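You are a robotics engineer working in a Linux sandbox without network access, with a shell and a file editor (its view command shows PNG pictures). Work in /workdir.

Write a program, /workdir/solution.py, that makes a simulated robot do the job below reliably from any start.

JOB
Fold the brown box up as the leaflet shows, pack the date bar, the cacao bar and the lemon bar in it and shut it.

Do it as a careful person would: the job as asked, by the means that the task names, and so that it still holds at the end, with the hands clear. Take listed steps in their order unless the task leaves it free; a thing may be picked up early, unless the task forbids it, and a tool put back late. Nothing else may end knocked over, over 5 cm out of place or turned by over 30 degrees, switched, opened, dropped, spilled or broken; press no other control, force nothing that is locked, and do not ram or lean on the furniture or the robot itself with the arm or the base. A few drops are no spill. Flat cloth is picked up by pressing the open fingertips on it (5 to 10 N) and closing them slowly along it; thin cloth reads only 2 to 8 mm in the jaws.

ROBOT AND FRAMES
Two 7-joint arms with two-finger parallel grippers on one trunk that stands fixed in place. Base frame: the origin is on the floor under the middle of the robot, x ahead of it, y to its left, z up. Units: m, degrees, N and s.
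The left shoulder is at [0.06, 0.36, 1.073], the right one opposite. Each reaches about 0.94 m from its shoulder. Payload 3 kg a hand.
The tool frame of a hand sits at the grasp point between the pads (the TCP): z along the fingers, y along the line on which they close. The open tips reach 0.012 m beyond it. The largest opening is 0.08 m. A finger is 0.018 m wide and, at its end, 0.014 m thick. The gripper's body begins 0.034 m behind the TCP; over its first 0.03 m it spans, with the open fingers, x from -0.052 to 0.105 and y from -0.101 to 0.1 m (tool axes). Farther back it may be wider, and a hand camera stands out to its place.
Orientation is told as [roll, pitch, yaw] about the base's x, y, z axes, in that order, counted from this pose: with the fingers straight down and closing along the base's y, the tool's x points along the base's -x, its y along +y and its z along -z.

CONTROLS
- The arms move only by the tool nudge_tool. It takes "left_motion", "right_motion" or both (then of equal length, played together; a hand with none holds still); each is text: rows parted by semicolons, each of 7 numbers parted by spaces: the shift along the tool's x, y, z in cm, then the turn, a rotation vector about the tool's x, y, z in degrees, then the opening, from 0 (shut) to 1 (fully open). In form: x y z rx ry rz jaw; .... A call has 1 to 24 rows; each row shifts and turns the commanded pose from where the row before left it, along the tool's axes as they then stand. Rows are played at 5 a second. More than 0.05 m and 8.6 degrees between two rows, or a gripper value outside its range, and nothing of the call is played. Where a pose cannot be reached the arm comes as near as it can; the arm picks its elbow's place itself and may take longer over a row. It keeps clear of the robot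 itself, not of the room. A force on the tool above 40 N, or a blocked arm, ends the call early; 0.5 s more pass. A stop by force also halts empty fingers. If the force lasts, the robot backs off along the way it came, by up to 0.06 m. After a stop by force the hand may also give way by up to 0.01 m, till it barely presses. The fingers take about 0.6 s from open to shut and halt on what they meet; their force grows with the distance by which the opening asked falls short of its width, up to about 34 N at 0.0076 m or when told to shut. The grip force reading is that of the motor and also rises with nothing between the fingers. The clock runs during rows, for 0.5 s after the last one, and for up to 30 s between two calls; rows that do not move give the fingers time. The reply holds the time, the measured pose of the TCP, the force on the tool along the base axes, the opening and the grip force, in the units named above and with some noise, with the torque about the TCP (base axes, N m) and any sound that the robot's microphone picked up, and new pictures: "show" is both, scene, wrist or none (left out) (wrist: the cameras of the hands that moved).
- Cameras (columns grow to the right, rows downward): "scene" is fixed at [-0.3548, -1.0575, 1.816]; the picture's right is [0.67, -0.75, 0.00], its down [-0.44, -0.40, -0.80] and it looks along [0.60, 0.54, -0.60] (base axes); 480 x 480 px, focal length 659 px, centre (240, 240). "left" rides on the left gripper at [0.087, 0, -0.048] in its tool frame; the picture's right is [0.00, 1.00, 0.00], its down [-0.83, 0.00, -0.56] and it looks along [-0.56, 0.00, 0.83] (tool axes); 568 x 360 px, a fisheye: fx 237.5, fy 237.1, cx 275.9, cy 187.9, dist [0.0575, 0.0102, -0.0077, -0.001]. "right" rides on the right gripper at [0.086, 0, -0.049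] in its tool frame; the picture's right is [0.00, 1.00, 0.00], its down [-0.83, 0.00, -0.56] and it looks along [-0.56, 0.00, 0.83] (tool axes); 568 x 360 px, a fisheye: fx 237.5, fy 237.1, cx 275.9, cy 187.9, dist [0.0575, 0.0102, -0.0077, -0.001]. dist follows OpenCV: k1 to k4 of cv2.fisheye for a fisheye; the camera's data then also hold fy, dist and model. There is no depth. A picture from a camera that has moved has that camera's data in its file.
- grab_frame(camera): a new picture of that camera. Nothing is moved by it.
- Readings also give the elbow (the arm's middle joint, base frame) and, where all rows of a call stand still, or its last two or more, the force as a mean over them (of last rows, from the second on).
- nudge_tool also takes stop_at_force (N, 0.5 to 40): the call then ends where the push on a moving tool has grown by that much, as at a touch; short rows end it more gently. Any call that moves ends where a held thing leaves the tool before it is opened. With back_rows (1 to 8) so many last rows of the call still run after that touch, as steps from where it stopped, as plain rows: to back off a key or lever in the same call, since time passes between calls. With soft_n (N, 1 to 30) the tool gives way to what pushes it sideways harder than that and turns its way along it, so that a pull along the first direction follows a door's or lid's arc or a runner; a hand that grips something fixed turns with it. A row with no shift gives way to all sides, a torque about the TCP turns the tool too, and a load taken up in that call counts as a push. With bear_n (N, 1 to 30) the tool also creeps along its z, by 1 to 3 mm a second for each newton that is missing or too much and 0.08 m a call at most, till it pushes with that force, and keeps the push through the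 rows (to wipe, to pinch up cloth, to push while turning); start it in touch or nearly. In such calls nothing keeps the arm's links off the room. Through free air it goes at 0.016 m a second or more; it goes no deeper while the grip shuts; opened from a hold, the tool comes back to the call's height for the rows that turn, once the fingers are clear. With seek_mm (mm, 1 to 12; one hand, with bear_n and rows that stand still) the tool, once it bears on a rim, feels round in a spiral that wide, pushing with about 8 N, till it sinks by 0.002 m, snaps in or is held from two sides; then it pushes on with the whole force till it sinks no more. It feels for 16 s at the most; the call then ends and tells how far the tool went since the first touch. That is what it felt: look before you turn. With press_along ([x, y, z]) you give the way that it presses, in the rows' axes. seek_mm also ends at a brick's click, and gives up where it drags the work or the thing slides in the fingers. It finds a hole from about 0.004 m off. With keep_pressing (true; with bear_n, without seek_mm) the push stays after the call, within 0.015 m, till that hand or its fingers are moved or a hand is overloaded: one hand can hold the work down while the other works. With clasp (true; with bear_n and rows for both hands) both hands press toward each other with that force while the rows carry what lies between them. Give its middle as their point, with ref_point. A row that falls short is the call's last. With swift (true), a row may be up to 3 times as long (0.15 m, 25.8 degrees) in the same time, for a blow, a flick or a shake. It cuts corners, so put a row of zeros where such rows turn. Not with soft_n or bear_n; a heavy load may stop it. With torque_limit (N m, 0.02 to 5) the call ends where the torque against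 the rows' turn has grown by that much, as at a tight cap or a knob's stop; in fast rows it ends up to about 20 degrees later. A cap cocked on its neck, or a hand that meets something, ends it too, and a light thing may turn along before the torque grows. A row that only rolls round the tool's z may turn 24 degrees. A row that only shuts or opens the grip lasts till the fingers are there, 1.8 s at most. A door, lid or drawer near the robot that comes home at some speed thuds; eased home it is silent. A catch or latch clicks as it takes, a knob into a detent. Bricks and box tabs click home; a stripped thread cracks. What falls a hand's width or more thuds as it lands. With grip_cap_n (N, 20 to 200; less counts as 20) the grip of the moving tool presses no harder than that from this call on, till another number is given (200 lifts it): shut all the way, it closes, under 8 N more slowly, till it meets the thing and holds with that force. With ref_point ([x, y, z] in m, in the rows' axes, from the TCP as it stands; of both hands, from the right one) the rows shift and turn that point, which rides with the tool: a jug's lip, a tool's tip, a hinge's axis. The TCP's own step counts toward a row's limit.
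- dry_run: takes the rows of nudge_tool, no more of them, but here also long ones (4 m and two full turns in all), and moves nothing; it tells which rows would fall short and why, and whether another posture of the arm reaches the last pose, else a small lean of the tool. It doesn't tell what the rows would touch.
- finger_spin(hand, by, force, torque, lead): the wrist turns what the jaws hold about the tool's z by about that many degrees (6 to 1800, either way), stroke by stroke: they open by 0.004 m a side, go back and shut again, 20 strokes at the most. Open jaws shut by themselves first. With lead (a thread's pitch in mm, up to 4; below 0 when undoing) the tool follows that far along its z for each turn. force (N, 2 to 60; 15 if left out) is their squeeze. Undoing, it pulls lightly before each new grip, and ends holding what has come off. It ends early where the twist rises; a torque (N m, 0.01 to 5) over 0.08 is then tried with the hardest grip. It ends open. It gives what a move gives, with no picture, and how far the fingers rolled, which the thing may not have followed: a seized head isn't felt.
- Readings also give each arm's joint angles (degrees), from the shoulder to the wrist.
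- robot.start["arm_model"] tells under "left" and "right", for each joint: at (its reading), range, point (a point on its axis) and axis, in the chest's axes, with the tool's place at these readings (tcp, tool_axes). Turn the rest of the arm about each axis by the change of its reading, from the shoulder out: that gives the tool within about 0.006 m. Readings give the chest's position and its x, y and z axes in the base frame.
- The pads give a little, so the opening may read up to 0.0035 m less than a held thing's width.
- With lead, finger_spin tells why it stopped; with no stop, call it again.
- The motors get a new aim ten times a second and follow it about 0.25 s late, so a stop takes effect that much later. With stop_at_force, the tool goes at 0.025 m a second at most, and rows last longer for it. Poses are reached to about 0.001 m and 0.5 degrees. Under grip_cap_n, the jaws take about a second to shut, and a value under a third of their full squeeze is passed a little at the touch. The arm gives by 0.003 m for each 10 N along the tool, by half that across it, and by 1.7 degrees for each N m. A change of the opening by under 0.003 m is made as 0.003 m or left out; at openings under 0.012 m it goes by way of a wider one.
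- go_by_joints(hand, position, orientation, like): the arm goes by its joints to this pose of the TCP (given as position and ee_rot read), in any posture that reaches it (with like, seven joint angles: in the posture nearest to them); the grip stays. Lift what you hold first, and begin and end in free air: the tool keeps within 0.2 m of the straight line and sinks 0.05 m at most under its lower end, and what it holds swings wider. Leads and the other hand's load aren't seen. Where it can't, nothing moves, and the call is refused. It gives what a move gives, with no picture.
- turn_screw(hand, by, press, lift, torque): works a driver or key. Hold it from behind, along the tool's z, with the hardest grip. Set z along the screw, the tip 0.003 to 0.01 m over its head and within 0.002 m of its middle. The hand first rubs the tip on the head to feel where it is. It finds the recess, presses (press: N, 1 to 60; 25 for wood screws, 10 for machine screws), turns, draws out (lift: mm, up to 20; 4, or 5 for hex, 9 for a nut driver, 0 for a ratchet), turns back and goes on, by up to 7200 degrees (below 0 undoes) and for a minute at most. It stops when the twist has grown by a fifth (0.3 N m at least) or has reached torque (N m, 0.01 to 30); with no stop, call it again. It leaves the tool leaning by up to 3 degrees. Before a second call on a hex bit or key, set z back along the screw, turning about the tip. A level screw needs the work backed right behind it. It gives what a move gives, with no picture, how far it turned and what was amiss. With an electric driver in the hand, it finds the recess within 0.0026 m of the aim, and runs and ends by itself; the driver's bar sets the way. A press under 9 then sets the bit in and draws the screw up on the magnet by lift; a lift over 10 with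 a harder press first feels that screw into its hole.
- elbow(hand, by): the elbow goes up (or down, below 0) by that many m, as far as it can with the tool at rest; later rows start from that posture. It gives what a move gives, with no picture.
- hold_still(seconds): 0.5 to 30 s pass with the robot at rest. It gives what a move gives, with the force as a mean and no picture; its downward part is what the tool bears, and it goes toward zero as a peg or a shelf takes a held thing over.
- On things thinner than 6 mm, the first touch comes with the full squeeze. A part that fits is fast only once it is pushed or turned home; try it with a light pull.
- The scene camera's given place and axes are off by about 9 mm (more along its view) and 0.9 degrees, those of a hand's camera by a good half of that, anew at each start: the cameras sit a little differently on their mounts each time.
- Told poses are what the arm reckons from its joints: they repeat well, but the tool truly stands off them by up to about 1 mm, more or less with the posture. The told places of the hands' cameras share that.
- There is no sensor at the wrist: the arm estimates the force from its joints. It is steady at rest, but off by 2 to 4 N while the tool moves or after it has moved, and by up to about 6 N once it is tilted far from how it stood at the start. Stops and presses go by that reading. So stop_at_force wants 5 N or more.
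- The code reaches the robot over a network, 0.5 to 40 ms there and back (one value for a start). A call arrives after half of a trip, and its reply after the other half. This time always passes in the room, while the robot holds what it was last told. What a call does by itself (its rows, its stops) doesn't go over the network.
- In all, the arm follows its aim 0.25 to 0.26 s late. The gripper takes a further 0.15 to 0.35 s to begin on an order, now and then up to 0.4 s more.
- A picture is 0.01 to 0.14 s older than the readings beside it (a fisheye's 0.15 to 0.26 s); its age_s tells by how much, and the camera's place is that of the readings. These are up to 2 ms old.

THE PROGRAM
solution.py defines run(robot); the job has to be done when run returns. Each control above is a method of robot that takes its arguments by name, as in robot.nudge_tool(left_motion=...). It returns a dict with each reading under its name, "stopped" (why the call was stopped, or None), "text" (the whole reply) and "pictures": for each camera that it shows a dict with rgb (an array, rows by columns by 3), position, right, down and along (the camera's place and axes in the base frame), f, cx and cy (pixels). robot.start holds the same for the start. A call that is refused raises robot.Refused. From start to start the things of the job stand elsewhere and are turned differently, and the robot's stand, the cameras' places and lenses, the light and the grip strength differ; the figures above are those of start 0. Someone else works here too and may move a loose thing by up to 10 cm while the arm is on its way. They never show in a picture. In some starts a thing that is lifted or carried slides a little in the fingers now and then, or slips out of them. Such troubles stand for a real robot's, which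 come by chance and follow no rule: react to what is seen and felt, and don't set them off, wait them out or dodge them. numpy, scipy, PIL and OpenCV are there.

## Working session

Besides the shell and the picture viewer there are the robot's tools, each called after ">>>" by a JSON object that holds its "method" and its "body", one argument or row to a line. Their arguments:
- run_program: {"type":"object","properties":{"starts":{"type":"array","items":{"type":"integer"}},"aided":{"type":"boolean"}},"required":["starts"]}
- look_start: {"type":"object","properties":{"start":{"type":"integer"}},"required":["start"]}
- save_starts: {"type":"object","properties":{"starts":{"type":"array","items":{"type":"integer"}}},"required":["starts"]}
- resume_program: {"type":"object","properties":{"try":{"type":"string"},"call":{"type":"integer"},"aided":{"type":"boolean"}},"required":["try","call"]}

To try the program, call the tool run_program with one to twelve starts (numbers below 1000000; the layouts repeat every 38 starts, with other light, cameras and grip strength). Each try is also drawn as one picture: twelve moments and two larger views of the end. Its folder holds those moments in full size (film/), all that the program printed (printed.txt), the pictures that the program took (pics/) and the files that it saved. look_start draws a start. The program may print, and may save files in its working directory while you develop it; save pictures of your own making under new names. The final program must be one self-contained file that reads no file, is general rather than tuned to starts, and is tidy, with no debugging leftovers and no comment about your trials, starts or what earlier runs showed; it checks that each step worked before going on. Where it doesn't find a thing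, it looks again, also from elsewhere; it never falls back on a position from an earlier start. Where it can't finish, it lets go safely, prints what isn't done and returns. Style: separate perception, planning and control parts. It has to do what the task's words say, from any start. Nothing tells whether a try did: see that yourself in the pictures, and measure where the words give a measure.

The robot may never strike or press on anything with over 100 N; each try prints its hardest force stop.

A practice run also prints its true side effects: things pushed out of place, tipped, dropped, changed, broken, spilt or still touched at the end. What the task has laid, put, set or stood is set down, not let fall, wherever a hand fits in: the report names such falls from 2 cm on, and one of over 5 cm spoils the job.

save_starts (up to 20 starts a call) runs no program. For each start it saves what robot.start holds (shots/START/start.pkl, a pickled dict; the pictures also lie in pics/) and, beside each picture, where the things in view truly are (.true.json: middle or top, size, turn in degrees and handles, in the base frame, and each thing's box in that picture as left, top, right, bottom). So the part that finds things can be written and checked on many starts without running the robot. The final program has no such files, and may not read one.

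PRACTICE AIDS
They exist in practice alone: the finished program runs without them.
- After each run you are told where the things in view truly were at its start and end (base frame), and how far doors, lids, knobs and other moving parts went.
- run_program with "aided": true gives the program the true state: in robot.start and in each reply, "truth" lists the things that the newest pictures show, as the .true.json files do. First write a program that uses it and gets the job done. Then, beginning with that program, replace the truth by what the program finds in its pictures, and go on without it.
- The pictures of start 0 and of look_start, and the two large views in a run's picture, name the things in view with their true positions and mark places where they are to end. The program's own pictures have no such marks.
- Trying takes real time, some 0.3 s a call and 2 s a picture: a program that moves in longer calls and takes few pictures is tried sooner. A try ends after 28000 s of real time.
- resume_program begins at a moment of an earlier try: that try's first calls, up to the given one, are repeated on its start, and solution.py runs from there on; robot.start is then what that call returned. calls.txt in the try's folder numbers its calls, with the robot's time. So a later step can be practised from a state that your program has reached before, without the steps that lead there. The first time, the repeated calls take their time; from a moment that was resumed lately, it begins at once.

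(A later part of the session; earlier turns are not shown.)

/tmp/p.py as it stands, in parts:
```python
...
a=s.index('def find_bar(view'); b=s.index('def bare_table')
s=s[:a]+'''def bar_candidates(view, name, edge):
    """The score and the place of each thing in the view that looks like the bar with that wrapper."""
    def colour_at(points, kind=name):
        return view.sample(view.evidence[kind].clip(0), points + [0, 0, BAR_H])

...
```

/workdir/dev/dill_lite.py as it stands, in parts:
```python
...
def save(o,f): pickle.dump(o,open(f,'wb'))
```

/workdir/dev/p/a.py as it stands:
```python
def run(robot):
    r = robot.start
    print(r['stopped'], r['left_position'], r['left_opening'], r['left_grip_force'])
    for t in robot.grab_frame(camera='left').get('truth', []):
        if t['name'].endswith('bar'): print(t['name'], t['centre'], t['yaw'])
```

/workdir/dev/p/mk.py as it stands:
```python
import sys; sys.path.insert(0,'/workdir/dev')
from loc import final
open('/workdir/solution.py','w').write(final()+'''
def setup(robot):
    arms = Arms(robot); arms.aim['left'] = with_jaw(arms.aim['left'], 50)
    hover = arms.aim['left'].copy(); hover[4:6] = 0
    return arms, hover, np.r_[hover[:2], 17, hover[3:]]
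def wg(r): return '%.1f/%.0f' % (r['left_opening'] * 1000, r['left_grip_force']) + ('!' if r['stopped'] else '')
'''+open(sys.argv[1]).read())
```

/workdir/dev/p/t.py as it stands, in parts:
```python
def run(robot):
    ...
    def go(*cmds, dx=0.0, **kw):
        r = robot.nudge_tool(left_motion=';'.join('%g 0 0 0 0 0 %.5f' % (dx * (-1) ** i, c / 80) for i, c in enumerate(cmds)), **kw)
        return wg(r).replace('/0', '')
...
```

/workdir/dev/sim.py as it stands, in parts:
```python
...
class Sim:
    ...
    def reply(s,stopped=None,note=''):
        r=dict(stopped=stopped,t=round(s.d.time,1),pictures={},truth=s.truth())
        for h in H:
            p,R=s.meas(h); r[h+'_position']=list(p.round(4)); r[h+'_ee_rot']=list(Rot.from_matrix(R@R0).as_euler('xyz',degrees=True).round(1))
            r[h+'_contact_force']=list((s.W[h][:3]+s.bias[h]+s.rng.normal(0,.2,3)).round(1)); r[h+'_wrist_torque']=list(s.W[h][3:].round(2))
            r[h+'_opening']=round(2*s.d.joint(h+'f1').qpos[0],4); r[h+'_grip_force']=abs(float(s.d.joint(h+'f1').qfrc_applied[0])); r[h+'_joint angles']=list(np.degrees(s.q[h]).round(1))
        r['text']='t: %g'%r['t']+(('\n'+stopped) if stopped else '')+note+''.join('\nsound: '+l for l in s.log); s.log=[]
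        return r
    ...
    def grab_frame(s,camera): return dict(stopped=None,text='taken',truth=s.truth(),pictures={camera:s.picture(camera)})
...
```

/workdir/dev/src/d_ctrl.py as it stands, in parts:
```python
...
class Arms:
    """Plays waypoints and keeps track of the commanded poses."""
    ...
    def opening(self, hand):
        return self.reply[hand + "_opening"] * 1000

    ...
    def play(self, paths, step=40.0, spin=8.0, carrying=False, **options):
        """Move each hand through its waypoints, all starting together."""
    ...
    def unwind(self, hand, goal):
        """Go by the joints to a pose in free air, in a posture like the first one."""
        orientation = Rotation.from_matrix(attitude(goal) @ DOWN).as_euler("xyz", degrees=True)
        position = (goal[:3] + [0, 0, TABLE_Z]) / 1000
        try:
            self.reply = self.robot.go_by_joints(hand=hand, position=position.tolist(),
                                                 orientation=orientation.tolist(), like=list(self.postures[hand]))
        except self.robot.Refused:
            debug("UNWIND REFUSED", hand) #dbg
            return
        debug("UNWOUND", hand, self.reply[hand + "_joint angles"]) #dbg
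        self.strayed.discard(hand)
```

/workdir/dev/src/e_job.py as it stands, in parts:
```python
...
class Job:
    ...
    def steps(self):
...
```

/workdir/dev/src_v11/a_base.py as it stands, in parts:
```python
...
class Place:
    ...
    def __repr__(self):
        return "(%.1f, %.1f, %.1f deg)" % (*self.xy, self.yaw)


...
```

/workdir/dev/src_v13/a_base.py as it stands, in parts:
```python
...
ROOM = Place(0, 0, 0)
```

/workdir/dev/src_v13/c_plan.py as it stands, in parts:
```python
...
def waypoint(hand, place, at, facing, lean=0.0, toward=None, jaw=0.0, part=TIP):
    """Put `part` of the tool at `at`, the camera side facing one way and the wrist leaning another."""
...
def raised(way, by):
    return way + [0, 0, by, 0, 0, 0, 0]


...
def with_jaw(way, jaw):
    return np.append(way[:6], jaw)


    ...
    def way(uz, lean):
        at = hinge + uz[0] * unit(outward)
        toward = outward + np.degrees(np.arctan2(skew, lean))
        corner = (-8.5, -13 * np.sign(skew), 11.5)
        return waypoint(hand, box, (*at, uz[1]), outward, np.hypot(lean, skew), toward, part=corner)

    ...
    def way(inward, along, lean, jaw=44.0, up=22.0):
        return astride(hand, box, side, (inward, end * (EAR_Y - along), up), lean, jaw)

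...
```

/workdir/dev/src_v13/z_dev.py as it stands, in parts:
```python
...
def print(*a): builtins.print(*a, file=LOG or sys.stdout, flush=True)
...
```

View /workdir/dev/v/a.png

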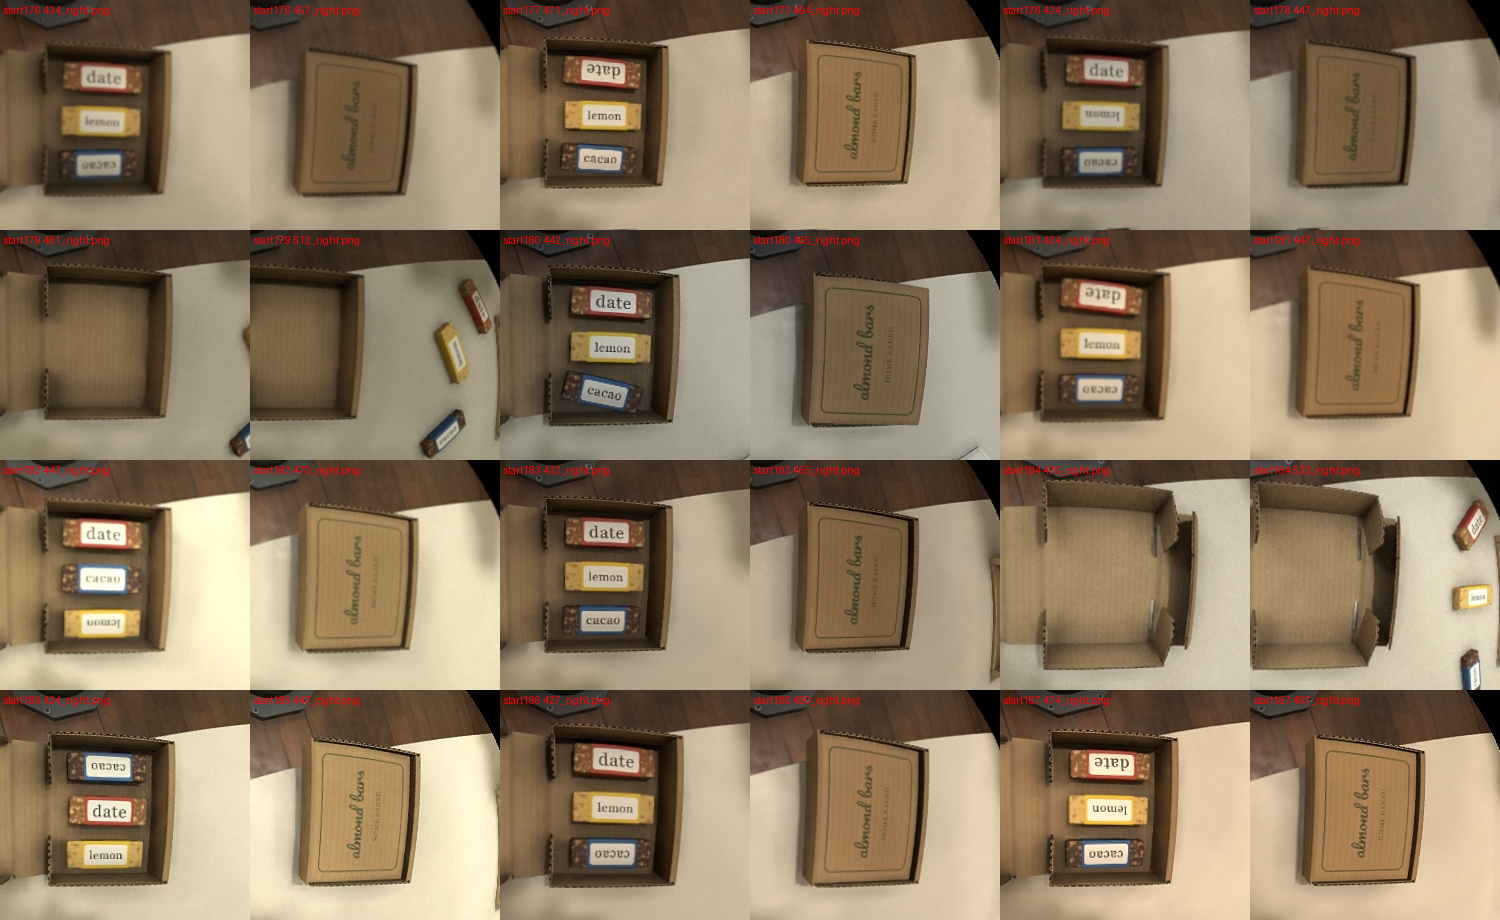

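```bash
cd /workdir; f(){ sed -n $2,$3p runs/069_start$1/calls.txt | sed 's/ nudge_tool//; s/ s//; s/grab_frame/G/; s/go_by_joints/J/' | tr '\n' ';'; echo; echo; }; f 179 280 305; f 184 168 268; python3 -c "
from PIL import Image, ImageDraw
fs=['196','246','265','318','337','385','404','458']
S=Image.new('RGB',(4*330,2*280))
for i,f in enumerate(fs):
    im=Image.open('runs/069_start184/pics/%s_right.png'%f).convert('RGB').crop((170,10,500,290)); ImageDraw.Draw(im).text((4,4),f,fill=(255,0,0)); S.paste(im,((i%4)*330,(i//4)*280))
S.save('dev/v/a.png')"
```

```text
280 548.6;281 549.5;282 551.8;283 553.1;284 553.1 G;285 554.4;286 555.9;287 557.4;288 558.9;289 560.4;290 561.9;291 563.4;292 564.9;293 566.5;294 567.8;295 569.2;296 571.5;297 572.2;298 573.7;299 575.1;300 577.4;301 578.9;302 579.6;303 580.7;304 582.1 J;305 584.1 J;

168 323.1;169 325.2;170 327.4;171 329.7;172 332.8;173 334.6;174 335.3;175 337.4;176 339.8;177 343.1;178 344.0;179 346.6;180 349.7;181 351.8;182 354.9;183 357.0;184 359.3;185 361.8;186 363.9;187 365.1;188 367.8;189 370.9;190 373.0;191 375.4;192 376.9;193 379.0;194 380.2;195 382.9;196 386.0;197 388.1;198 390.5;199 392.0;200 394.1;201 395.3;202 398.4;203 399.3;204 402.5;205 403.4;206 403.4 G;207 405.3;208 406.0;209 407.1;210 408.6;211 409.4;212 410.3;213 412.8 J;214 415.1 J;215 416.0;216 417.0;217 420.3;218 422.2;219 425.1;220 426.2;221 428.6;222 432.3;223 433.2;224 433.2 G;225 436.8;226 438.0;227 441.1;228 442.6;229 444.6;230 445.9;231 449.2;232 451.2;233 453.9;234 456.2;235 459.6;236 461.3;237 462.0;238 464.2;239 466.5;240 469.6;241 470.6;242 472.7;243 475.8;244 478.0;245 480.5;246 482.7;247 485.0;248 486.5;249 488.7;250 489.8;251 492.5;252 495.7;253 497.8;254 500.3;255 501.9;256 504.0;257 505.1;258 507.8;259 511.0;260 512.1;261 513.7;262 515.0;263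 517.3;264 518.9;265 519.6;266 520.7;267 523.9 J;268 526.5 J;
```

View /workdir/dev/v/a.png

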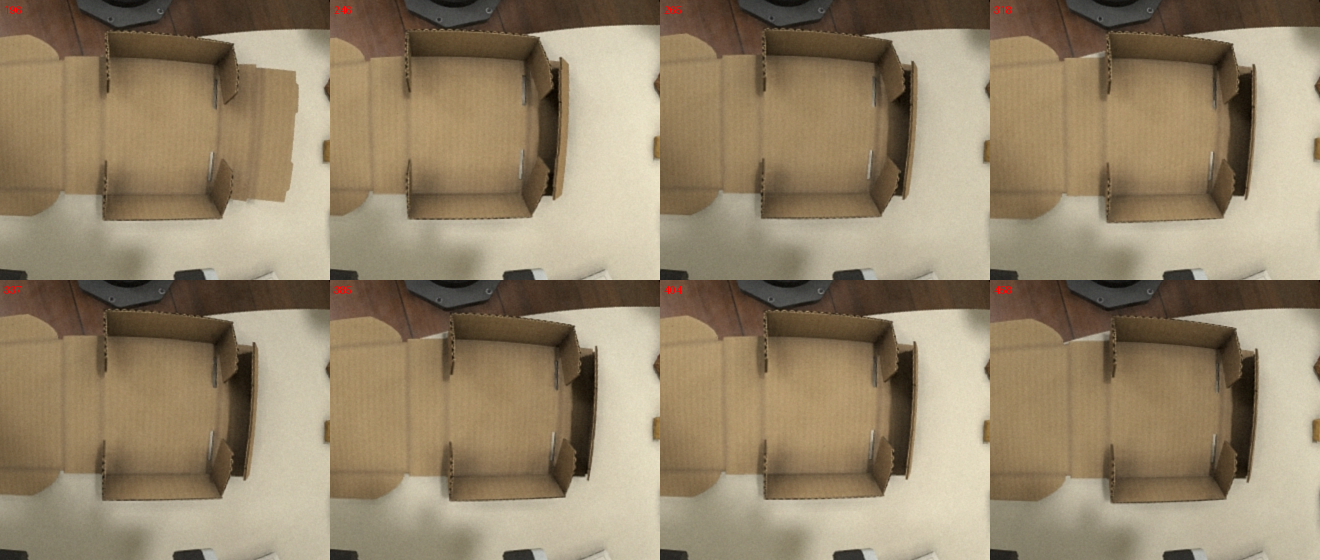

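```bash
cd /workdir; python3 -c "
from PIL import Image, ImageDraw
fs=['329','362','486']
S=Image.new('RGB',(3*480,480))
for i,f in enumerate(fs):
    im=Image.open('runs/069_start179/pics/%s_left.png'%f).convert('RGB').crop((196,80,356,240)).resize((480,480),Image.LANCZOS); ImageDraw.Draw(im).text((4,4),f,fill=(255,0,0)); S.paste(im,(i*480,0))
S.save('dev/v/a.png')"
cat > dev/p/a.py <<'E'
def run(robot):
    arms = Arms(robot); way = with_jaw(arms.aim['left'], 50); arms.aim['left'] = way
    print(way.round(1), robot.start['left_opening'])
    for order in (34, 33, 32.3, 31.6):
        out = []
        arms.play({'left': [with_jaw(way, order)]}); r = arms.reply; out.append('%.2f/%.1f' % (r['left_opening'] * 1000, r['left_grip_force']))
        for _ in range(4):
            arms.play({'left': [with_jaw(way, order)] * 3}); r = arms.reply; out.append('%.2f/%.1f' % (r['left_opening'] * 1000, r['left_grip_force']))
        print(order, out)
        arms.play({'left': [with_jaw(way, 42)]})
E
python3 dev/p/mk.py dev/p/a.py
```

```text
(no output)
```

View /workdir/dev/v/a.png

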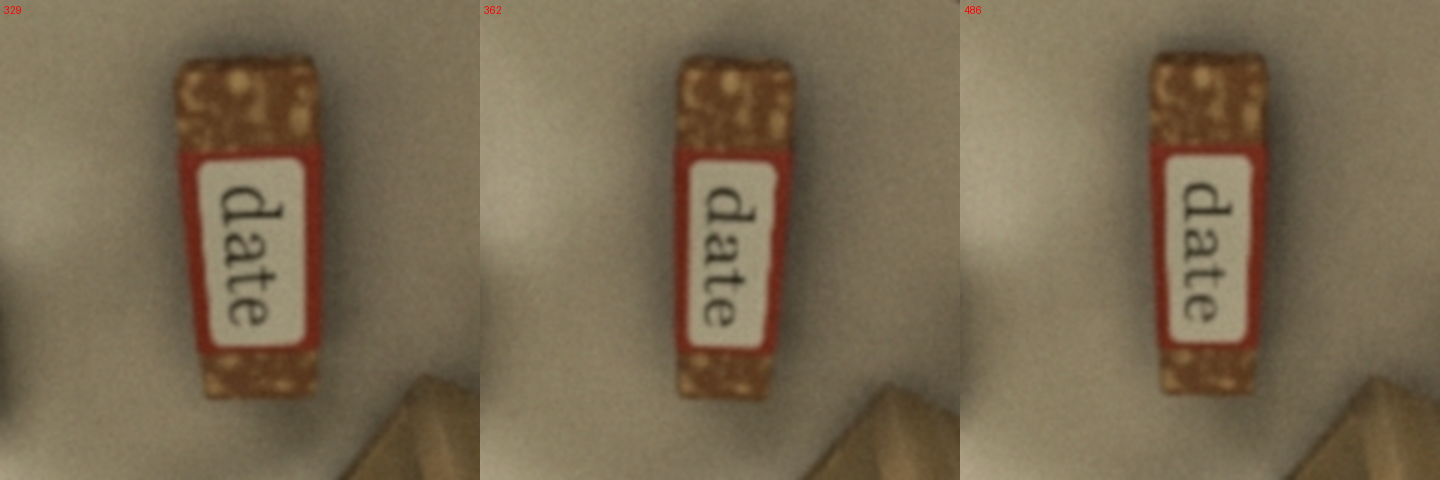

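>>> {"method": "resume_program", "body": {
  "try": "069_start179",
  "call": 295,
  "aided": true
}}

```text
start 179: the program ran to its end; ended at 596 s after 24 calls; force stops 0; side effects: none; picture: runs/070_start179/film.png
truly, at the start (base frame, m): brown box middle [0.698, -0.285, 0.741], turned 18.0 degrees; date bar middle [0.611, 0.204, 0.749], turned -64.0 degrees; brown box inside top [0.697, -0.283, 0.743], turned 18.0 degrees; cacao bar middle [0.803, 0.082, 0.749], turned 20.0 degrees; lemon bar middle [0.675, 0.11, 0.749], turned 110.0 degrees; pothos cutting middle [0.669, 0.285, 0.824], turned -20.0 degrees; pothos cutting middle [0.723, 0.285, 0.824], turned 20.0 degrees; pothos cutting middle [0.777, 0.285, 0.824], turned -5.0 degrees; brown box left back ear middle [0.571, -0.229, 0.741], turned to 0.0 degrees (shut 90.0, open 0.0); brown box left lid wing middle [0.551, -0.14, 0.741], turned to 0.0 degrees (shut 90.0, open 0.0); pothos cutting middle [0.831, 0.285, 0.824], turned 10.0 degrees; cutting holder middle [0.75, 0.285, 0.777], turned -90.0 degrees; brown box left side middle [0.6, -0.317, 0.741], turned to 0.0 degrees (shut 90.0, open 0.0); brown box back wall middle [0.668, -0.196, 0.741], turned to -0.0 degrees (shut 90.0, open 0.0); glass tube middle [0.669, 0.375, 0.813], turned -90.0 degrees; brown box lid flap middle [0.614, -0.034, 0.741], turned to 0.0 degrees (shut 90.0, open 0.0)
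truly, at the end (base frame, m): brown box middle [0.605, -0.147, 0.741], turned 164.0 degrees; date bar middle [0.612, 0.189, 0.749], turned -63.0 degrees; brown box inside top [0.604, -0.149, 0.743], turned 164.0 degrees; cacao bar middle [0.803, 0.082, 0.749], turned 20.0 degrees; lemon bar middle [0.675, 0.11, 0.749], turned 110.0 degrees; pothos cutting middle [0.669, 0.285, 0.824], turned -20.0 degrees; pothos cutting middle [0.723, 0.285, 0.824], turned 20.0 degrees; cutting holder middle [0.75, 0.285, 0.777], turned -90.0 degrees; glass tube middle [0.669, 0.375, 0.813], turned -90.0 degrees; brown box lid flap middle [0.54, -0.366, 0.84], turned to 61.1 degrees (shut 90.0, open 0.0); pothos cutting middle [0.777, 0.285, 0.824], turned -5.0 degrees; glass tube middle [0.723, 0.375, 0.813], turned -90.0 degrees; tube holder middle [0.75, 0.375, 0.755], turned -90.0 degrees; pothos cutting middle [0.831, 0.285, 0.824], turned 10.0 degrees; glass tube middle [0.777, 0.375, 0.813], turned -90.0 degrees; brown box right front ear middle [0.572, -0.066, 0.763], turned to 89.5 degrees (shut 90.0, open 0.0)
truly, parts that move: brown box left back ear turns from 90 (shut) to 0 (open) degrees: 0 at the start, -1.9 to 172 on the way, 92 at the end; brown box left lid wing turns from 90 (shut) to 0 (open) degrees: 0 at the start, 0 to 172 on the way, 88.5 at the end; brown box left side turns from 90 (shut) to 0 (open) degrees: 0 at the start, 0 to 135.4 on the way, 88.9 at the end; brown box back wall turns from 90 (shut) to 0 (open) degrees: -0 at the start, -1.4 to 82.8 on the way, 27.9 at the end; brown box lid flap turns from 90 (shut) to 0 (open) degrees: 0 at the start, 0 to 122.9 on the way, 61.1 at the end; brown box lid turns from 90 (shut) to 0 (open) degrees: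 0 at the start, -0.6 to 13 on the way, -0.4 at the end; brown box right back ear turns from 90 (shut) to 0 (open) degrees: 0 at the start, -4.5 to 172.1 on the way, 92 at the end; brown box right lid wing turns from 90 (shut) to 0 (open) degrees: 0 at the start, 0 to 172 on the way, 88.4 at the end
[ 6.134e+02  1.910e+02  1.710e+01  2.690e+01 -1.000e-01  3.000e-01
  5.000e+01] 0.0496
34 ['33.70/0.0', '33.70/0.1', '33.70/0.0', '33.70/0.0', '33.70/0.0']
33 ['33.30/2.4', '33.30/2.6', '33.30/2.5', '33.30/2.9', '33.30/2.5']
32.3 ['33.00/2.6', '33.00/2.0', '33.00/2.8', '33.00/2.4', '33.00/2.9']
31.6 ['31.30/7.3', '31.30/7.8', '31.30/7.2', '31.30/7.2', '31.30/7.9']
```

```bash
cd /workdir; cat > dev/p/a.py <<'E'
def run(robot):
    arms = Arms(robot); way = with_jaw(arms.aim['left'], 50); arms.aim['left'] = way
    g = waypoint('left', ROOM, (675, 110, 5), 200, jaw=50)
    arms.play({'left': [raised(way, 60), raised(g, 60), g]}, 20)
    def rd(): return '%.1f/%.0f' % (arms.opening('left'), arms.reply['left_grip_force'])
    def go(p):
        try: arms.play({'left': p}, carrying=True)
        except Halt as e: return '!'
        return ''
    out = []
    for order in np.repeat(np.arange(34.0, 29.4, -0.25), 3):
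        t = arms.reply['t']; h = with_jaw(g, order)
        s = go([h]); a = rd() + s + ('L' if arms.reply['t'] - t > 2 else '')
        s = go([raised(h, 2), raised(h, 4), raised(h, 4), raised(h, 2), h, h]); b = rd() + s
        out.append((order, a + '>' + b))
        go([with_jaw(g, 44)])
    for i in range(0, len(out), 3): print(out[i][0], '  '.join(o[1] for o in out[i:i + 3]))
E
python3 dev/p/mk.py dev/p/a.py
```

```text
(no output)
```

>>> {"method": "resume_program", "body": {
  "try": "069_start179",
  "call": 295,
  "aided": true
}}

```text
start 179: the program ran to its end; ended at 800 s after 172 calls; force stops 0; side effects: none; picture: runs/071_start179/film.png
truly, at the start (base frame, m): brown box middle [0.698, -0.285, 0.741], turned 18.0 degrees; date bar middle [0.611, 0.204, 0.749], turned -64.0 degrees; brown box inside top [0.697, -0.283, 0.743], turned 18.0 degrees; cacao bar middle [0.803, 0.082, 0.749], turned 20.0 degrees; lemon bar middle [0.675, 0.11, 0.749], turned 110.0 degrees; pothos cutting middle [0.669, 0.285, 0.824], turned -20.0 degrees; pothos cutting middle [0.723, 0.285, 0.824], turned 20.0 degrees; pothos cutting middle [0.777, 0.285, 0.824], turned -5.0 degrees; brown box left back ear middle [0.571, -0.229, 0.741], turned to 0.0 degrees (shut 90.0, open 0.0); brown box left lid wing middle [0.551, -0.14, 0.741], turned to 0.0 degrees (shut 90.0, open 0.0); pothos cutting middle [0.831, 0.285, 0.824], turned 10.0 degrees; cutting holder middle [0.75, 0.285, 0.777], turned -90.0 degrees; brown box left side middle [0.6, -0.317, 0.741], turned to 0.0 degrees (shut 90.0, open 0.0); brown box back wall middle [0.668, -0.196, 0.741], turned to -0.0 degrees (shut 90.0, open 0.0); glass tube middle [0.669, 0.375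, 0.813], turned -90.0 degrees; brown box lid flap middle [0.614, -0.034, 0.741], turned to 0.0 degrees (shut 90.0, open 0.0)
truly, at the end (base frame, m): brown box middle [0.605, -0.147, 0.741], turned 164.0 degrees; date bar middle [0.611, 0.19, 0.749], turned -62.0 degrees; brown box inside top [0.604, -0.149, 0.743], turned 164.0 degrees; cacao bar middle [0.803, 0.082, 0.749], turned 20.0 degrees; lemon bar middle [0.673, 0.11, 0.749], turned 110.0 degrees; pothos cutting middle [0.669, 0.285, 0.824], turned -20.0 degrees; cutting holder middle [0.75, 0.285, 0.777], turned -90.0 degrees; pothos cutting middle [0.723, 0.285, 0.824], turned 20.0 degrees; brown box wall top middle [0.624, -0.081, 0.785], turned to 87.1 degrees (shut 90.0, open 0.0); brown box lid flap middle [0.54, -0.366, 0.84], turned to 61.1 degrees (shut 90.0, open 0.0); brown box inner wall middle [0.623, -0.085, 0.764], turned to 91.9 degrees (shut 90.0, open 0.0); brown box left front ear middle [0.677, -0.097, 0.764], turned to 89.5 degrees (shut 90.0, open 0.0); pothos cutting middle [0.777, 0.285, 0.824], turned -5.0 degrees; pothos cutting middle [0.831, 0.285, 0.824], turned 10.0 degrees; glass tube middle [0.669, 0.375, 0.813], turned -90.0 degrees; glass tube middle [0.723, 0.375, 0.813], turned -90.0 degrees
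truly, parts that move: brown box left back ear turns from 90 (shut) to 0 (open) degrees: 0 at the start, 0 to 0 on the way, 0 at the end; brown box left lid wing turns from 90 (shut) to 0 (open) degrees: 0 at the start, 0 to 0 on the way, 0 at the end; brown box left side turns from 90 (shut) to 0 (open) degrees: 0 at the start, 0 to 0 on the way, 0 at the end; brown box back wall turns from 90 (shut) to 0 (open) degrees: -0 at the start, -0 to -0 on the way, -0 at the end; brown box lid flap turns from 90 (shut) to 0 (open) degrees: 0 at the start, 0 to 61.1 on the way, 61.1 at the end; brown box wall top turns from 90 (shut) to 0 (open) degrees: 87.1 at the start, 87.1 to 87.1 on the way, 87.1 at the end; brown box inner wall turns from 90 (shut) to 0 (open) degrees: 91.9 at the start, 91.9 to 91.9 on the way, 91.9 at the end; brown box left front ear turns from 90 (shut) to 0 (open) degrees: 89.5 at the start, 89.5 to 89.5 on the way, 89.5 at the end
34.0 33.7/0>33.7/0  33.7/0>33.7/0  33.7/0>33.7/0
33.75 33.7/0>33.7/0  33.7/0>33.7/0  33.7/0>33.7/0
33.5 33.7/0>33.7/0  33.7/0>33.7/0  33.7/0>33.7/0
33.25 33.3/1>33.3/2  33.3/1>33.7/1  33.7/0L>33.7/0
33.0 33.0/2>33.0/2  33.3/2>33.0/2  33.3/1L>33.3/1
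32.75 33.0/3>33.0/3  32.3/8>32.3/8  32.3/8>32.3/8
32.5 33.0/3>33.0/3  32.3/8>32.3/8  33.0/3>33.0/3
32.25 32.6/4>32.6/4  32.6/4>32.6/4  32.3/8>32.3/9
32.0 30.3/35!>30.3/35  32.0/8>32.0/8  32.6/3>32.6/3
31.75 32.3/4>32.3/3  32.3/4>32.3/4  32.3/4>32.3/4
31.5 32.3/4>32.3/5  32.3/4>32.3/5  32.3/4>32.3/4
31.25 32.3/4>32.3/5  32.3/4>32.3/4  32.3/4>32.3/4
31.0 29.9/37!>29.9/37  32.0/5>32.0/5  32.0/4>32.0/4
30.75 30.9/15>29.6/38!  32.0/5>32.0/5  32.0/4>32.0/4
30.5 29.6/38!>31.6/5  31.6/5>31.6/5  30.9/15>30.6/3!
30.25 31.3/7>31.3/6  31.6/5>31.6/5  30.6/3!>31.3/7
30.0 30.3/2!>31.3/6  29.9/2!>31.3/7  30.3/14>30.3/2!
29.75 30.9/7>30.9/6  30.9/9>30.9/9  31.3/6>31.3/6
29.5 30.9/7>30.9/7  30.9/9>30.9/9  30.9/9>30.9/10
```

```bash
cd /workdir; cat > dev/p/a.py <<'E'
def run(robot):
    arms = Arms(robot); g = with_jaw(arms.aim['left'], 50); arms.aim['left'] = g.copy(); g[4:6] = 0
    def rd(): return '%.1f/%.1f' % (arms.opening('left'), arms.reply['left_grip_force'])
    def go(p, *a):
        try: arms.play({'left': p}, *a, carrying=True)
        except Halt as e: return '!'
        return ''
    def bar():
        return [np.array(t['centre']) * 1000 for t in robot.grab_frame(camera='left')['truth'] if t['name'] == 'date bar'][0]
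    out = []; rng = np.random.default_rng(1)
    for order in np.repeat(np.arange(33.5, 31.2, -0.25), 4):
        h = with_jaw(g, order)
        s = go([h]); a = rd() + s
        if arms.reply['left_grip_force'] > 1:
            far = raised(h, 40) + [-30, -60, 0, -40, 0, 0, 0]
            s = go([raised(h, 24), far], 20); a += '>' + rd() + s
            if len(out) % 4 == 0: a += '(z%.0f)' % (bar()[2] - 740 - 40)
            go([raised(h, 24)], 20); go([h], 10)
        out.append((order, a))
        go([with_jaw(g, rng.uniform(39, 44))])
    for i in range(0, len(out), 4): print(out[i][0], '  '.join(o[1] for o in out[i:i + 4]))
E
python3 dev/p/mk.py dev/p/a.py
```

```text
(no output)
```

>>> {"method": "resume_program", "body": {
  "try": "069_start179",
  "call": 295,
  "aided": true
}}

```text
start 179: the program ran to its end; ended at 669 s after 91 calls; force stops 0; side effects: bar date broken; picture: runs/072_start179/film.png
truly, at the start (base frame, m): brown box middle [0.698, -0.285, 0.741], turned 18.0 degrees; date bar middle [0.611, 0.204, 0.749], turned -64.0 degrees; brown box inside top [0.697, -0.283, 0.743], turned 18.0 degrees; cacao bar middle [0.803, 0.082, 0.749], turned 20.0 degrees; lemon bar middle [0.675, 0.11, 0.749], turned 110.0 degrees; pothos cutting middle [0.669, 0.285, 0.824], turned -20.0 degrees; pothos cutting middle [0.723, 0.285, 0.824], turned 20.0 degrees; pothos cutting middle [0.777, 0.285, 0.824], turned -5.0 degrees; brown box left back ear middle [0.571, -0.229, 0.741], turned to 0.0 degrees (shut 90.0, open 0.0); brown box left lid wing middle [0.551, -0.14, 0.741], turned to 0.0 degrees (shut 90.0, open 0.0); pothos cutting middle [0.831, 0.285, 0.824], turned 10.0 degrees; cutting holder middle [0.75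, 0.285, 0.777], turned -90.0 degrees; brown box left side middle [0.6, -0.317, 0.741], turned to 0.0 degrees (shut 90.0, open 0.0); brown box back wall middle [0.668, -0.196, 0.741], turned to -0.0 degrees (shut 90.0, open 0.0); glass tube middle [0.669, 0.375, 0.813], turned -90.0 degrees; brown box lid flap middle [0.614, -0.034, 0.741], turned to 0.0 degrees (shut 90.0, open 0.0)
truly, at the end (base frame, m): brown box middle [0.605, -0.147, 0.741], turned 164.0 degrees; date bar middle [0.611, 0.19, 0.749], turned -63.0 degrees; brown box inside top [0.604, -0.149, 0.743], turned 164.0 degrees; cacao bar middle [0.803, 0.082, 0.749], turned 20.0 degrees; lemon bar middle [0.675, 0.11, 0.749], turned 110.0 degrees; pothos cutting middle [0.669, 0.285, 0.824], turned -20.0 degrees; pothos cutting middle [0.723, 0.285, 0.824], turned 20.0 degrees; cutting holder middle [0.75, 0.285, 0.777], turned -90.0 degrees; glass tube middle [0.669, 0.375, 0.813], turned -90.0 degrees; brown box lid flap middle [0.54, -0.366, 0.84], turned to 61.1 degrees (shut 90.0, open 0.0); pothos cutting middle [0.777, 0.285, 0.824], turned -5.0 degrees; glass tube middle [0.723, 0.375, 0.813], turned -90.0 degrees; tube holder middle [0.75, 0.375, 0.755], turned -90.0 degrees; pothos cutting middle [0.831, 0.285, 0.824], turned 10.0 degrees; glass tube middle [0.777, 0.375, 0.813], turned -90.0 degrees; brown box front wall middle [0.625, -0.078, 0.763], turned to 89.3 degrees (shut 90.0, open 0.0)
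truly, parts that move: brown box left back ear turns from 90 (shut) to 0 (open) degrees: 0 at the start, 0 to 0 on the way, 0 at the end; brown box left lid wing turns from 90 (shut) to 0 (open) degrees: 0 at the start, 0 to 0 on the way, 0 at the end; brown box left side turns from 90 (shut) to 0 (open) degrees: 0 at the start, 0 to 0 on the way, 0 at the end; brown box back wall turns from 90 (shut) to 0 (open) degrees: -0 at the start, -0 to -0 on the way, -0 at the end; brown box lid flap turns from 90 (shut) to 0 (open) degrees: 0 at the start, 0 to 61.1 on the way, 61.1 at the end; brown box wall top turns from 90 (shut) to 0 (open) degrees: 87.1 at the start, 87.1 to 87.1 on the way, 87.1 at the end; brown box inner wall turns from 90 (shut) to 0 (open) degrees: 91.9 at the start, 91.9 to 91.9 on the way, 91.9 at the end; brown box left front ear turns from 90 (shut) to 0 (open) degrees: 89.5 at the start, 89.5 to 89.5 on the way, 89.5 at the end
33.5 33.7/0.1  33.7/0.1  33.7/0.1  33.7/0.0
33.25 33.3/1.8>33.3/2.8(z9)  33.7/1.5>33.7/2.0  33.7/0.1  33.7/0.0
33.0 33.3/3.0>33.0/2.8(z8)  33.0/0.1  33.0/0.1  33.0/0.0
32.75 33.0/0.0  33.0/0.0  33.0/0.1  33.0/0.1
32.5 32.0/0.1  32.0/0.1  32.0/0.1  32.0/0.0
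32.25 32.0/0.0  32.0/0.1  32.0/0.0  32.0/0.0
32.0 32.0/0.1  32.0/0.2  32.0/0.0  32.0/0.0
31.75 32.0/0.0  32.0/0.1  32.0/0.1  32.0/0.1
31.5 30.9/0.1  30.9/0.0  30.9/0.1  30.9/0.1
31.25 30.9/0.0  30.9/0.0  30.9/0.1  30.9/0.0
```

```bash
cd /workdir; cat > dev/p/a.py <<'E'
def run(robot):
    arms = Arms(robot); g = with_jaw(arms.aim['left'], 50); arms.aim['left'] = g.copy(); g[4:6] = 0
    log = []
    def go(p, *a):
        t = arms.reply['t']; s = ''
        try: arms.play({'left': p}, *a, carrying=True)
        except Halt as e: s = '!' + str(e)[:60]
        log.append('%.1f/%.1f(%.1fs Fz%.0f)%s' % (arms.opening('left'), arms.reply['left_grip_force'], arms.reply['t'] - t, arms.reply['left_contact_force'][2], s))
    n = 0; rng = np.random.default_rng(1)
    for order in np.repeat(np.arange(33.5, 32.9, -0.25), 4):
        h = with_jaw(g, order); log.clear()
        go([h])
        if arms.reply['left_grip_force'] > 1:
            far = raised(h, 40) + [-30, -60, 0, -40, 0, 0, 0]
            go([raised(h, 24), far], 20)
            if n % 4 == 0: robot.grab_frame(camera='left')
            go([raised(h, 24)], 20); go([h], 10)
        n += 1
        go([with_jaw(g, rng.uniform(39, 44))])
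        if n > 4: print(order, ' '.join(log))
E
python3 dev/p/mk.py dev/p/a.py; cat runs/072_start179/calls.txt | sed -n 295,330p | sed 's/ nudge_tool//; s/ s//; s/grab_frame/G/' | tr '\n' ';'
```

```text
295 569.2;296 570.5;297 571.4;298 572.5;299 573.6;300 574.5;301 575.4;302 576.5;303 577.6;304 578.5;305 580.7;306 580.7 G;307 581.6;308 583.3;309 584.2;310 585.3;311 587.4;312 589.1;313 590.2;314 591.5;315 592.6;316 593.8;317 594.7;318 595.6;319 596.7;320 598.8;321 598.8 G;322 600.6;323 601.7;324 602.8;325 605.5;326 606.6;327 607.5;328 608.4;329 609.3;330 610.2;
```

>>> {"method": "resume_program", "body": {
  "try": "069_start179",
  "call": 295,
  "aided": true
}}

```text
start 179: the program ran to its end; ended at 628 s after 41 calls; force stops 0; side effects: none; picture: runs/073_start179/film.png
truly, at the start (base frame, m): brown box middle [0.698, -0.285, 0.741], turned 18.0 degrees; date bar middle [0.611, 0.204, 0.749], turned -64.0 degrees; brown box inside top [0.697, -0.283, 0.743], turned 18.0 degrees; cacao bar middle [0.803, 0.082, 0.749], turned 20.0 degrees; lemon bar middle [0.675, 0.11, 0.749], turned 110.0 degrees; pothos cutting middle [0.669, 0.285, 0.824], turned -20.0 degrees; pothos cutting middle [0.723, 0.285, 0.824], turned 20.0 degrees; pothos cutting middle [0.777, 0.285, 0.824], turned -5.0 degrees; brown box left back ear middle [0.571, -0.229, 0.741], turned to 0.0 degrees (shut 90.0, open 0.0); brown box left lid wing middle [0.551, -0.14, 0.741], turned to 0.0 degrees (shut 90.0, open 0.0); pothos cutting middle [0.831, 0.285, 0.824], turned 10.0 degrees; cutting holder middle [0.75, 0.285, 0.777], turned -90.0 degrees; brown box left side middle [0.6, -0.317, 0.741], turned to 0.0 degrees (shut 90.0, open 0.0); brown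 box back wall middle [0.668, -0.196, 0.741], turned to -0.0 degrees (shut 90.0, open 0.0); glass tube middle [0.669, 0.375, 0.813], turned -90.0 degrees; brown box lid flap middle [0.614, -0.034, 0.741], turned to 0.0 degrees (shut 90.0, open 0.0)
truly, at the end (base frame, m): brown box middle [0.605, -0.147, 0.741], turned 164.0 degrees; date bar middle [0.611, 0.19, 0.749], turned -63.0 degrees; brown box inside top [0.604, -0.149, 0.743], turned 164.0 degrees; cacao bar middle [0.803, 0.082, 0.749], turned 20.0 degrees; lemon bar middle [0.675, 0.11, 0.749], turned 110.0 degrees; pothos cutting middle [0.669, 0.285, 0.824], turned -20.0 degrees; pothos cutting middle [0.723, 0.285, 0.824], turned 20.0 degrees; cutting holder middle [0.75, 0.285, 0.777], turned -90.0 degrees; glass tube middle [0.669, 0.375, 0.813], turned -90.0 degrees; brown box lid flap middle [0.54, -0.366, 0.84], turned to 61.1 degrees (shut 90.0, open 0.0); pothos cutting middle [0.777, 0.285, 0.824], turned -5.0 degrees; glass tube middle [0.723, 0.375, 0.813], turned -90.0 degrees; tube holder middle [0.75, 0.375, 0.755], turned -90.0 degrees; pothos cutting middle [0.831, 0.285, 0.824], turned 10.0 degrees; glass tube middle [0.777, 0.375, 0.813], turned -90.0 degrees; brown box front wall middle [0.625, -0.078, 0.763], turned to 89.3 degrees (shut 90.0, open 0.0)
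truly, parts that move: brown box left back ear turns from 90 (shut) to 0 (open) degrees: 0 at the start, 0 to 0 on the way, 0 at the end; brown box left lid wing turns from 90 (shut) to 0 (open) degrees: 0 at the start, 0 to 0 on the way, 0 at the end; brown box left side turns from 90 (shut) to 0 (open) degrees: 0 at the start, 0 to 0 on the way, 0 at the end; brown box back wall turns from 90 (shut) to 0 (open) degrees: -0 at the start, -0 to -0 on the way, -0 at the end; brown box lid flap turns from 90 (shut) to 0 (open) degrees: 0 at the start, 0 to 61.1 on the way, 61.1 at the end; brown box wall top turns from 90 (shut) to 0 (open) degrees: 87.1 at the start, 87.1 to 87.1 on the way, 87.1 at the end; brown box inner wall turns from 90 (shut) to 0 (open) degrees: 91.9 at the start, 91.9 to 91.9 on the way, 91.9 at the end; brown box left front ear turns from 90 (shut) to 0 (open) degrees: 89.5 at the start, 89.5 to 89.5 on the way, 89.5 at the end
33.25 33.3/1.8(0.9s Fz3) 33.3/2.8(2.2s Fz0) 33.3/2.3(0.8s Fz-1)!stopped in row 3 (left hand): the held thing left the tool;  33.3/1.8(1.7s Fz1) 40.1/0.0(1.1s Fz1)
33.25 33.7/1.2(1.1s Fz1) 33.7/1.2(2.1s Fz-0) 33.7/1.1(1.8s Fz-0) 33.3/0.6(1.1s Fz0) 41.5/0.1(1.3s Fz0)
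33.25 33.7/0.2(5.5s Fz0) 43.5/0.1(1.1s Fz0)
33.25 33.7/0.0(5.5s Fz0) 41.5/0.1(0.9s Fz0)
33.0 33.0/1.8(1.1s Fz1) 33.0/1.7(2.2s Fz-0) 33.0/2.9(1.7s Fz-1) 33.3/3.4(1.1s Fz1) 41.1/0.1(0.9s Fz1)
33.0 32.0/6.2(0.9s Fz1) 32.0/5.1(2.1s Fz-0) 32.0/5.7(1.7s Fz2) 32.0/5.6(1.1s Fz0) 38.8/0.1(1.0s Fz0)
33.0 33.3/1.5(1.1s Fz1) 33.3/2.7(2.1s Fz0) 33.3/2.7(1.7s Fz0) 33.0/1.5(1.1s Fz1) 42.8/0.0(0.9s Fz1)
33.0 33.3/0.5(1.1s Fz1) 41.1/0.0(1.1s Fz1)
```

```bash
cd /workdir; cat > dev/p/a.py <<'E'
def run(robot):
    arms = Arms(robot); g = with_jaw(arms.aim['left'], 50); arms.aim['left'] = g.copy(); g[4:6] = 0
    log = []
    def go(p, *a):
        t = arms.reply['t']; s = ''
        try: arms.play({'left': p}, *a, carrying=True)
        except Halt as e: s = '!' + str(e)[:60]
        log.append('%.1f/%.1f(%.1fs)%s' % (arms.opening('left'), arms.reply['left_grip_force'], arms.reply['t'] - t, s))
    go([raised(g, 40)]); air = raised(g, 40); steps = {}
    for o in np.arange(30.2, 25.9, -0.2):
        go([with_jaw(air, o)]); steps.setdefault(round(arms.opening('left'), 1), []).append(round(o, 1)); go([with_jaw(air, 40)])
    print({k: (v[0], v[-1]) for k, v in steps.items()}.__repr__().replace('np.float64', ''))
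    go([air]); go([g], 10)
    for step, orders in list(steps.items())[1:4]:
        h = with_jaw(g, orders[-1] + 0.05); log.clear()
        go([h]); far = raised(h, 40) + [-30, -60, 0, -40, 0, 0, 0]
        go([raised(h, 24), far], 20); go([raised(h, 24)], 20); go([h], 10); go([g])
        t = [t for t in robot.grab_frame(camera='left')['truth'] if t['name'] == 'date bar'][0]
        print(step, h[6].round(2), ' '.join(log), {k: v for k, v in t.items() if k not in ('name', 'centre', 'box', 'yaw')})
E
python3 dev/p/mk.py dev/p/a.py
```

```text
(no output)
```

>>> {"method": "resume_program", "body": {
  "try": "069_start179",
  "call": 295,
  "aided": true
}}

```text
start 179: the program ran to its end; ended at 641 s after 65 calls; force stops 0; side effects: none; picture: runs/074_start179/film.png
truly, at the start (base frame, m): brown box middle [0.698, -0.285, 0.741], turned 18.0 degrees; date bar middle [0.611, 0.204, 0.749], turned -64.0 degrees; brown box inside top [0.697, -0.283, 0.743], turned 18.0 degrees; cacao bar middle [0.803, 0.082, 0.749], turned 20.0 degrees; lemon bar middle [0.675, 0.11, 0.749], turned 110.0 degrees; pothos cutting middle [0.669, 0.285, 0.824], turned -20.0 degrees; pothos cutting middle [0.723, 0.285, 0.824], turned 20.0 degrees; pothos cutting middle [0.777, 0.285, 0.824], turned -5.0 degrees; brown box left back ear middle [0.571, -0.229, 0.741], turned to 0.0 degrees (shut 90.0, open 0.0); brown box left lid wing middle [0.551, -0.14, 0.741], turned to 0.0 degrees (shut 90.0, open 0.0); pothos cutting middle [0.831, 0.285, 0.824], turned 10.0 degrees; cutting holder middle [0.75, 0.285, 0.777], turned -90.0 degrees; brown box left side middle [0.6, -0.317, 0.741], turned to 0.0 degrees (shut 90.0, open 0.0); brown box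 back wall middle [0.668, -0.196, 0.741], turned to -0.0 degrees (shut 90.0, open 0.0); glass tube middle [0.669, 0.375, 0.813], turned -90.0 degrees; brown box lid flap middle [0.614, -0.034, 0.741], turned to 0.0 degrees (shut 90.0, open 0.0)
truly, at the end (base frame, m): brown box middle [0.605, -0.147, 0.741], turned 164.0 degrees; date bar middle [0.612, 0.189, 0.749], turned -63.0 degrees; brown box inside top [0.604, -0.149, 0.743], turned 164.0 degrees; cacao bar middle [0.803, 0.082, 0.749], turned 20.0 degrees; lemon bar middle [0.675, 0.11, 0.749], turned 110.0 degrees; pothos cutting middle [0.669, 0.285, 0.824], turned -20.0 degrees; pothos cutting middle [0.723, 0.285, 0.824], turned 20.0 degrees; cutting holder middle [0.75, 0.285, 0.777], turned -90.0 degrees; brown box lid flap middle [0.54, -0.366, 0.84], turned to 61.1 degrees (shut 90.0, open 0.0); pothos cutting middle [0.777, 0.285, 0.824], turned -5.0 degrees; glass tube middle [0.723, 0.375, 0.813], turned -90.0 degrees; tube holder middle [0.75, 0.375, 0.755], turned -90.0 degrees; pothos cutting middle [0.831, 0.285, 0.824], turned 10.0 degrees; glass tube middle [0.777, 0.375, 0.813], turned -90.0 degrees; brown box wall top middle [0.624, -0.081, 0.785], turned to 87.1 degrees (shut 90.0, open 0.0); brown box inner wall middle [0.623, -0.085, 0.764], turned to 91.9 degrees (shut 90.0, open 0.0)
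truly, parts that move: brown box left back ear turns from 90 (shut) to 0 (open) degrees: 0 at the start, 0 to 0 on the way, 0 at the end; brown box left lid wing turns from 90 (shut) to 0 (open) degrees: 0 at the start, 0 to 88.5 on the way, 88.5 at the end; brown box left side turns from 90 (shut) to 0 (open) degrees: 0 at the start, 0 to 0 on the way, 0 at the end; brown box back wall turns from 90 (shut) to 0 (open) degrees: -0 at the start, -0 to -0 on the way, -0 at the end; brown box lid flap turns from 90 (shut) to 0 (open) degrees: 0 at the start, 0 to 61.1 on the way, 61.1 at the end; brown box wall top turns from 90 (shut) to 0 (open) degrees: 87.1 at the start, 87.1 to 87.1 on the way, 87.1 at the end; brown box inner wall turns from 90 (shut) to 0 (open) degrees: 91.9 at the start, 91.9 to 91.9 on the way, 91.9 at the end; brown box left front ear turns from 90 (shut) to 0 (open) degrees: 89.5 at the start, 89.5 to 89.5 on the way, 89.5 at the end
{29.9: ((30.2), (29.4)), 28.9: ((29.2), (28.4)), 27.9: ((28.2), (27.4)), 26.9: ((27.2), (26.4)), 25.8: ((26.2), (26.0))}
28.9 28.45 29.9/12.7(1.1s) 29.9/12.0(2.1s) 29.9/12.1(1.8s) 29.9/12.0(1.1s) 50.0/0.1(0.9s) {'size': [0.034, 0.095, 0.019], 'tilt': 0, 'foot_top_z': [0.74, 0.759]}
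27.9 27.45 29.9/12.9(1.7s) 29.9/12.6(2.1s) 29.9/12.1(1.7s) 29.9/12.8(1.2s) 49.6/0.0(1.1s) {'size': [0.034, 0.095, 0.019], 'tilt': 0, 'foot_top_z': [0.74, 0.759]}
26.9 26.45 28.2/14.8(1.1s) 28.2/12.1(2.1s) 28.2/12.8(1.7s) 28.2/13.2(1.1s) 50.3/0.0(1.1s) {'size': [0.034, 0.095, 0.019], 'tilt': 0, 'foot_top_z': [0.74, 0.759]}
```

```bash
cd /workdir; cat > dev/p/a.py <<'E'
def run(robot):
    arms = Arms(robot); g = with_jaw(arms.aim['left'], 50); arms.aim['left'] = g.copy(); g[4:6] = 0
    log = []
    def go(p, *a):
        t = arms.reply['t']; s = ''
        try: arms.play({'left': p}, *a, carrying=True)
        except Halt as e: s = '!' + str(e)[:60]
        log.append('%.1f/%.1f(%.1fs)%s' % (arms.opening('left'), arms.reply['left_grip_force'], arms.reply['t'] - t, s))
    for order in (27.45, 27.45, 27.45, 26.45, 25.45):
        h = with_jaw(g, order); log.clear()
        go([h]); far = raised(h, 40) + [-30, -60, 0, -40, 0, 0, 0]
        go([raised(h, 24), far], 20); go([raised(h, 24)], 20); go([h], 10); go([g])
        print(order, ' '.join(log))
E
python3 dev/p/mk.py dev/p/a.py
```

```text
(no output)
```

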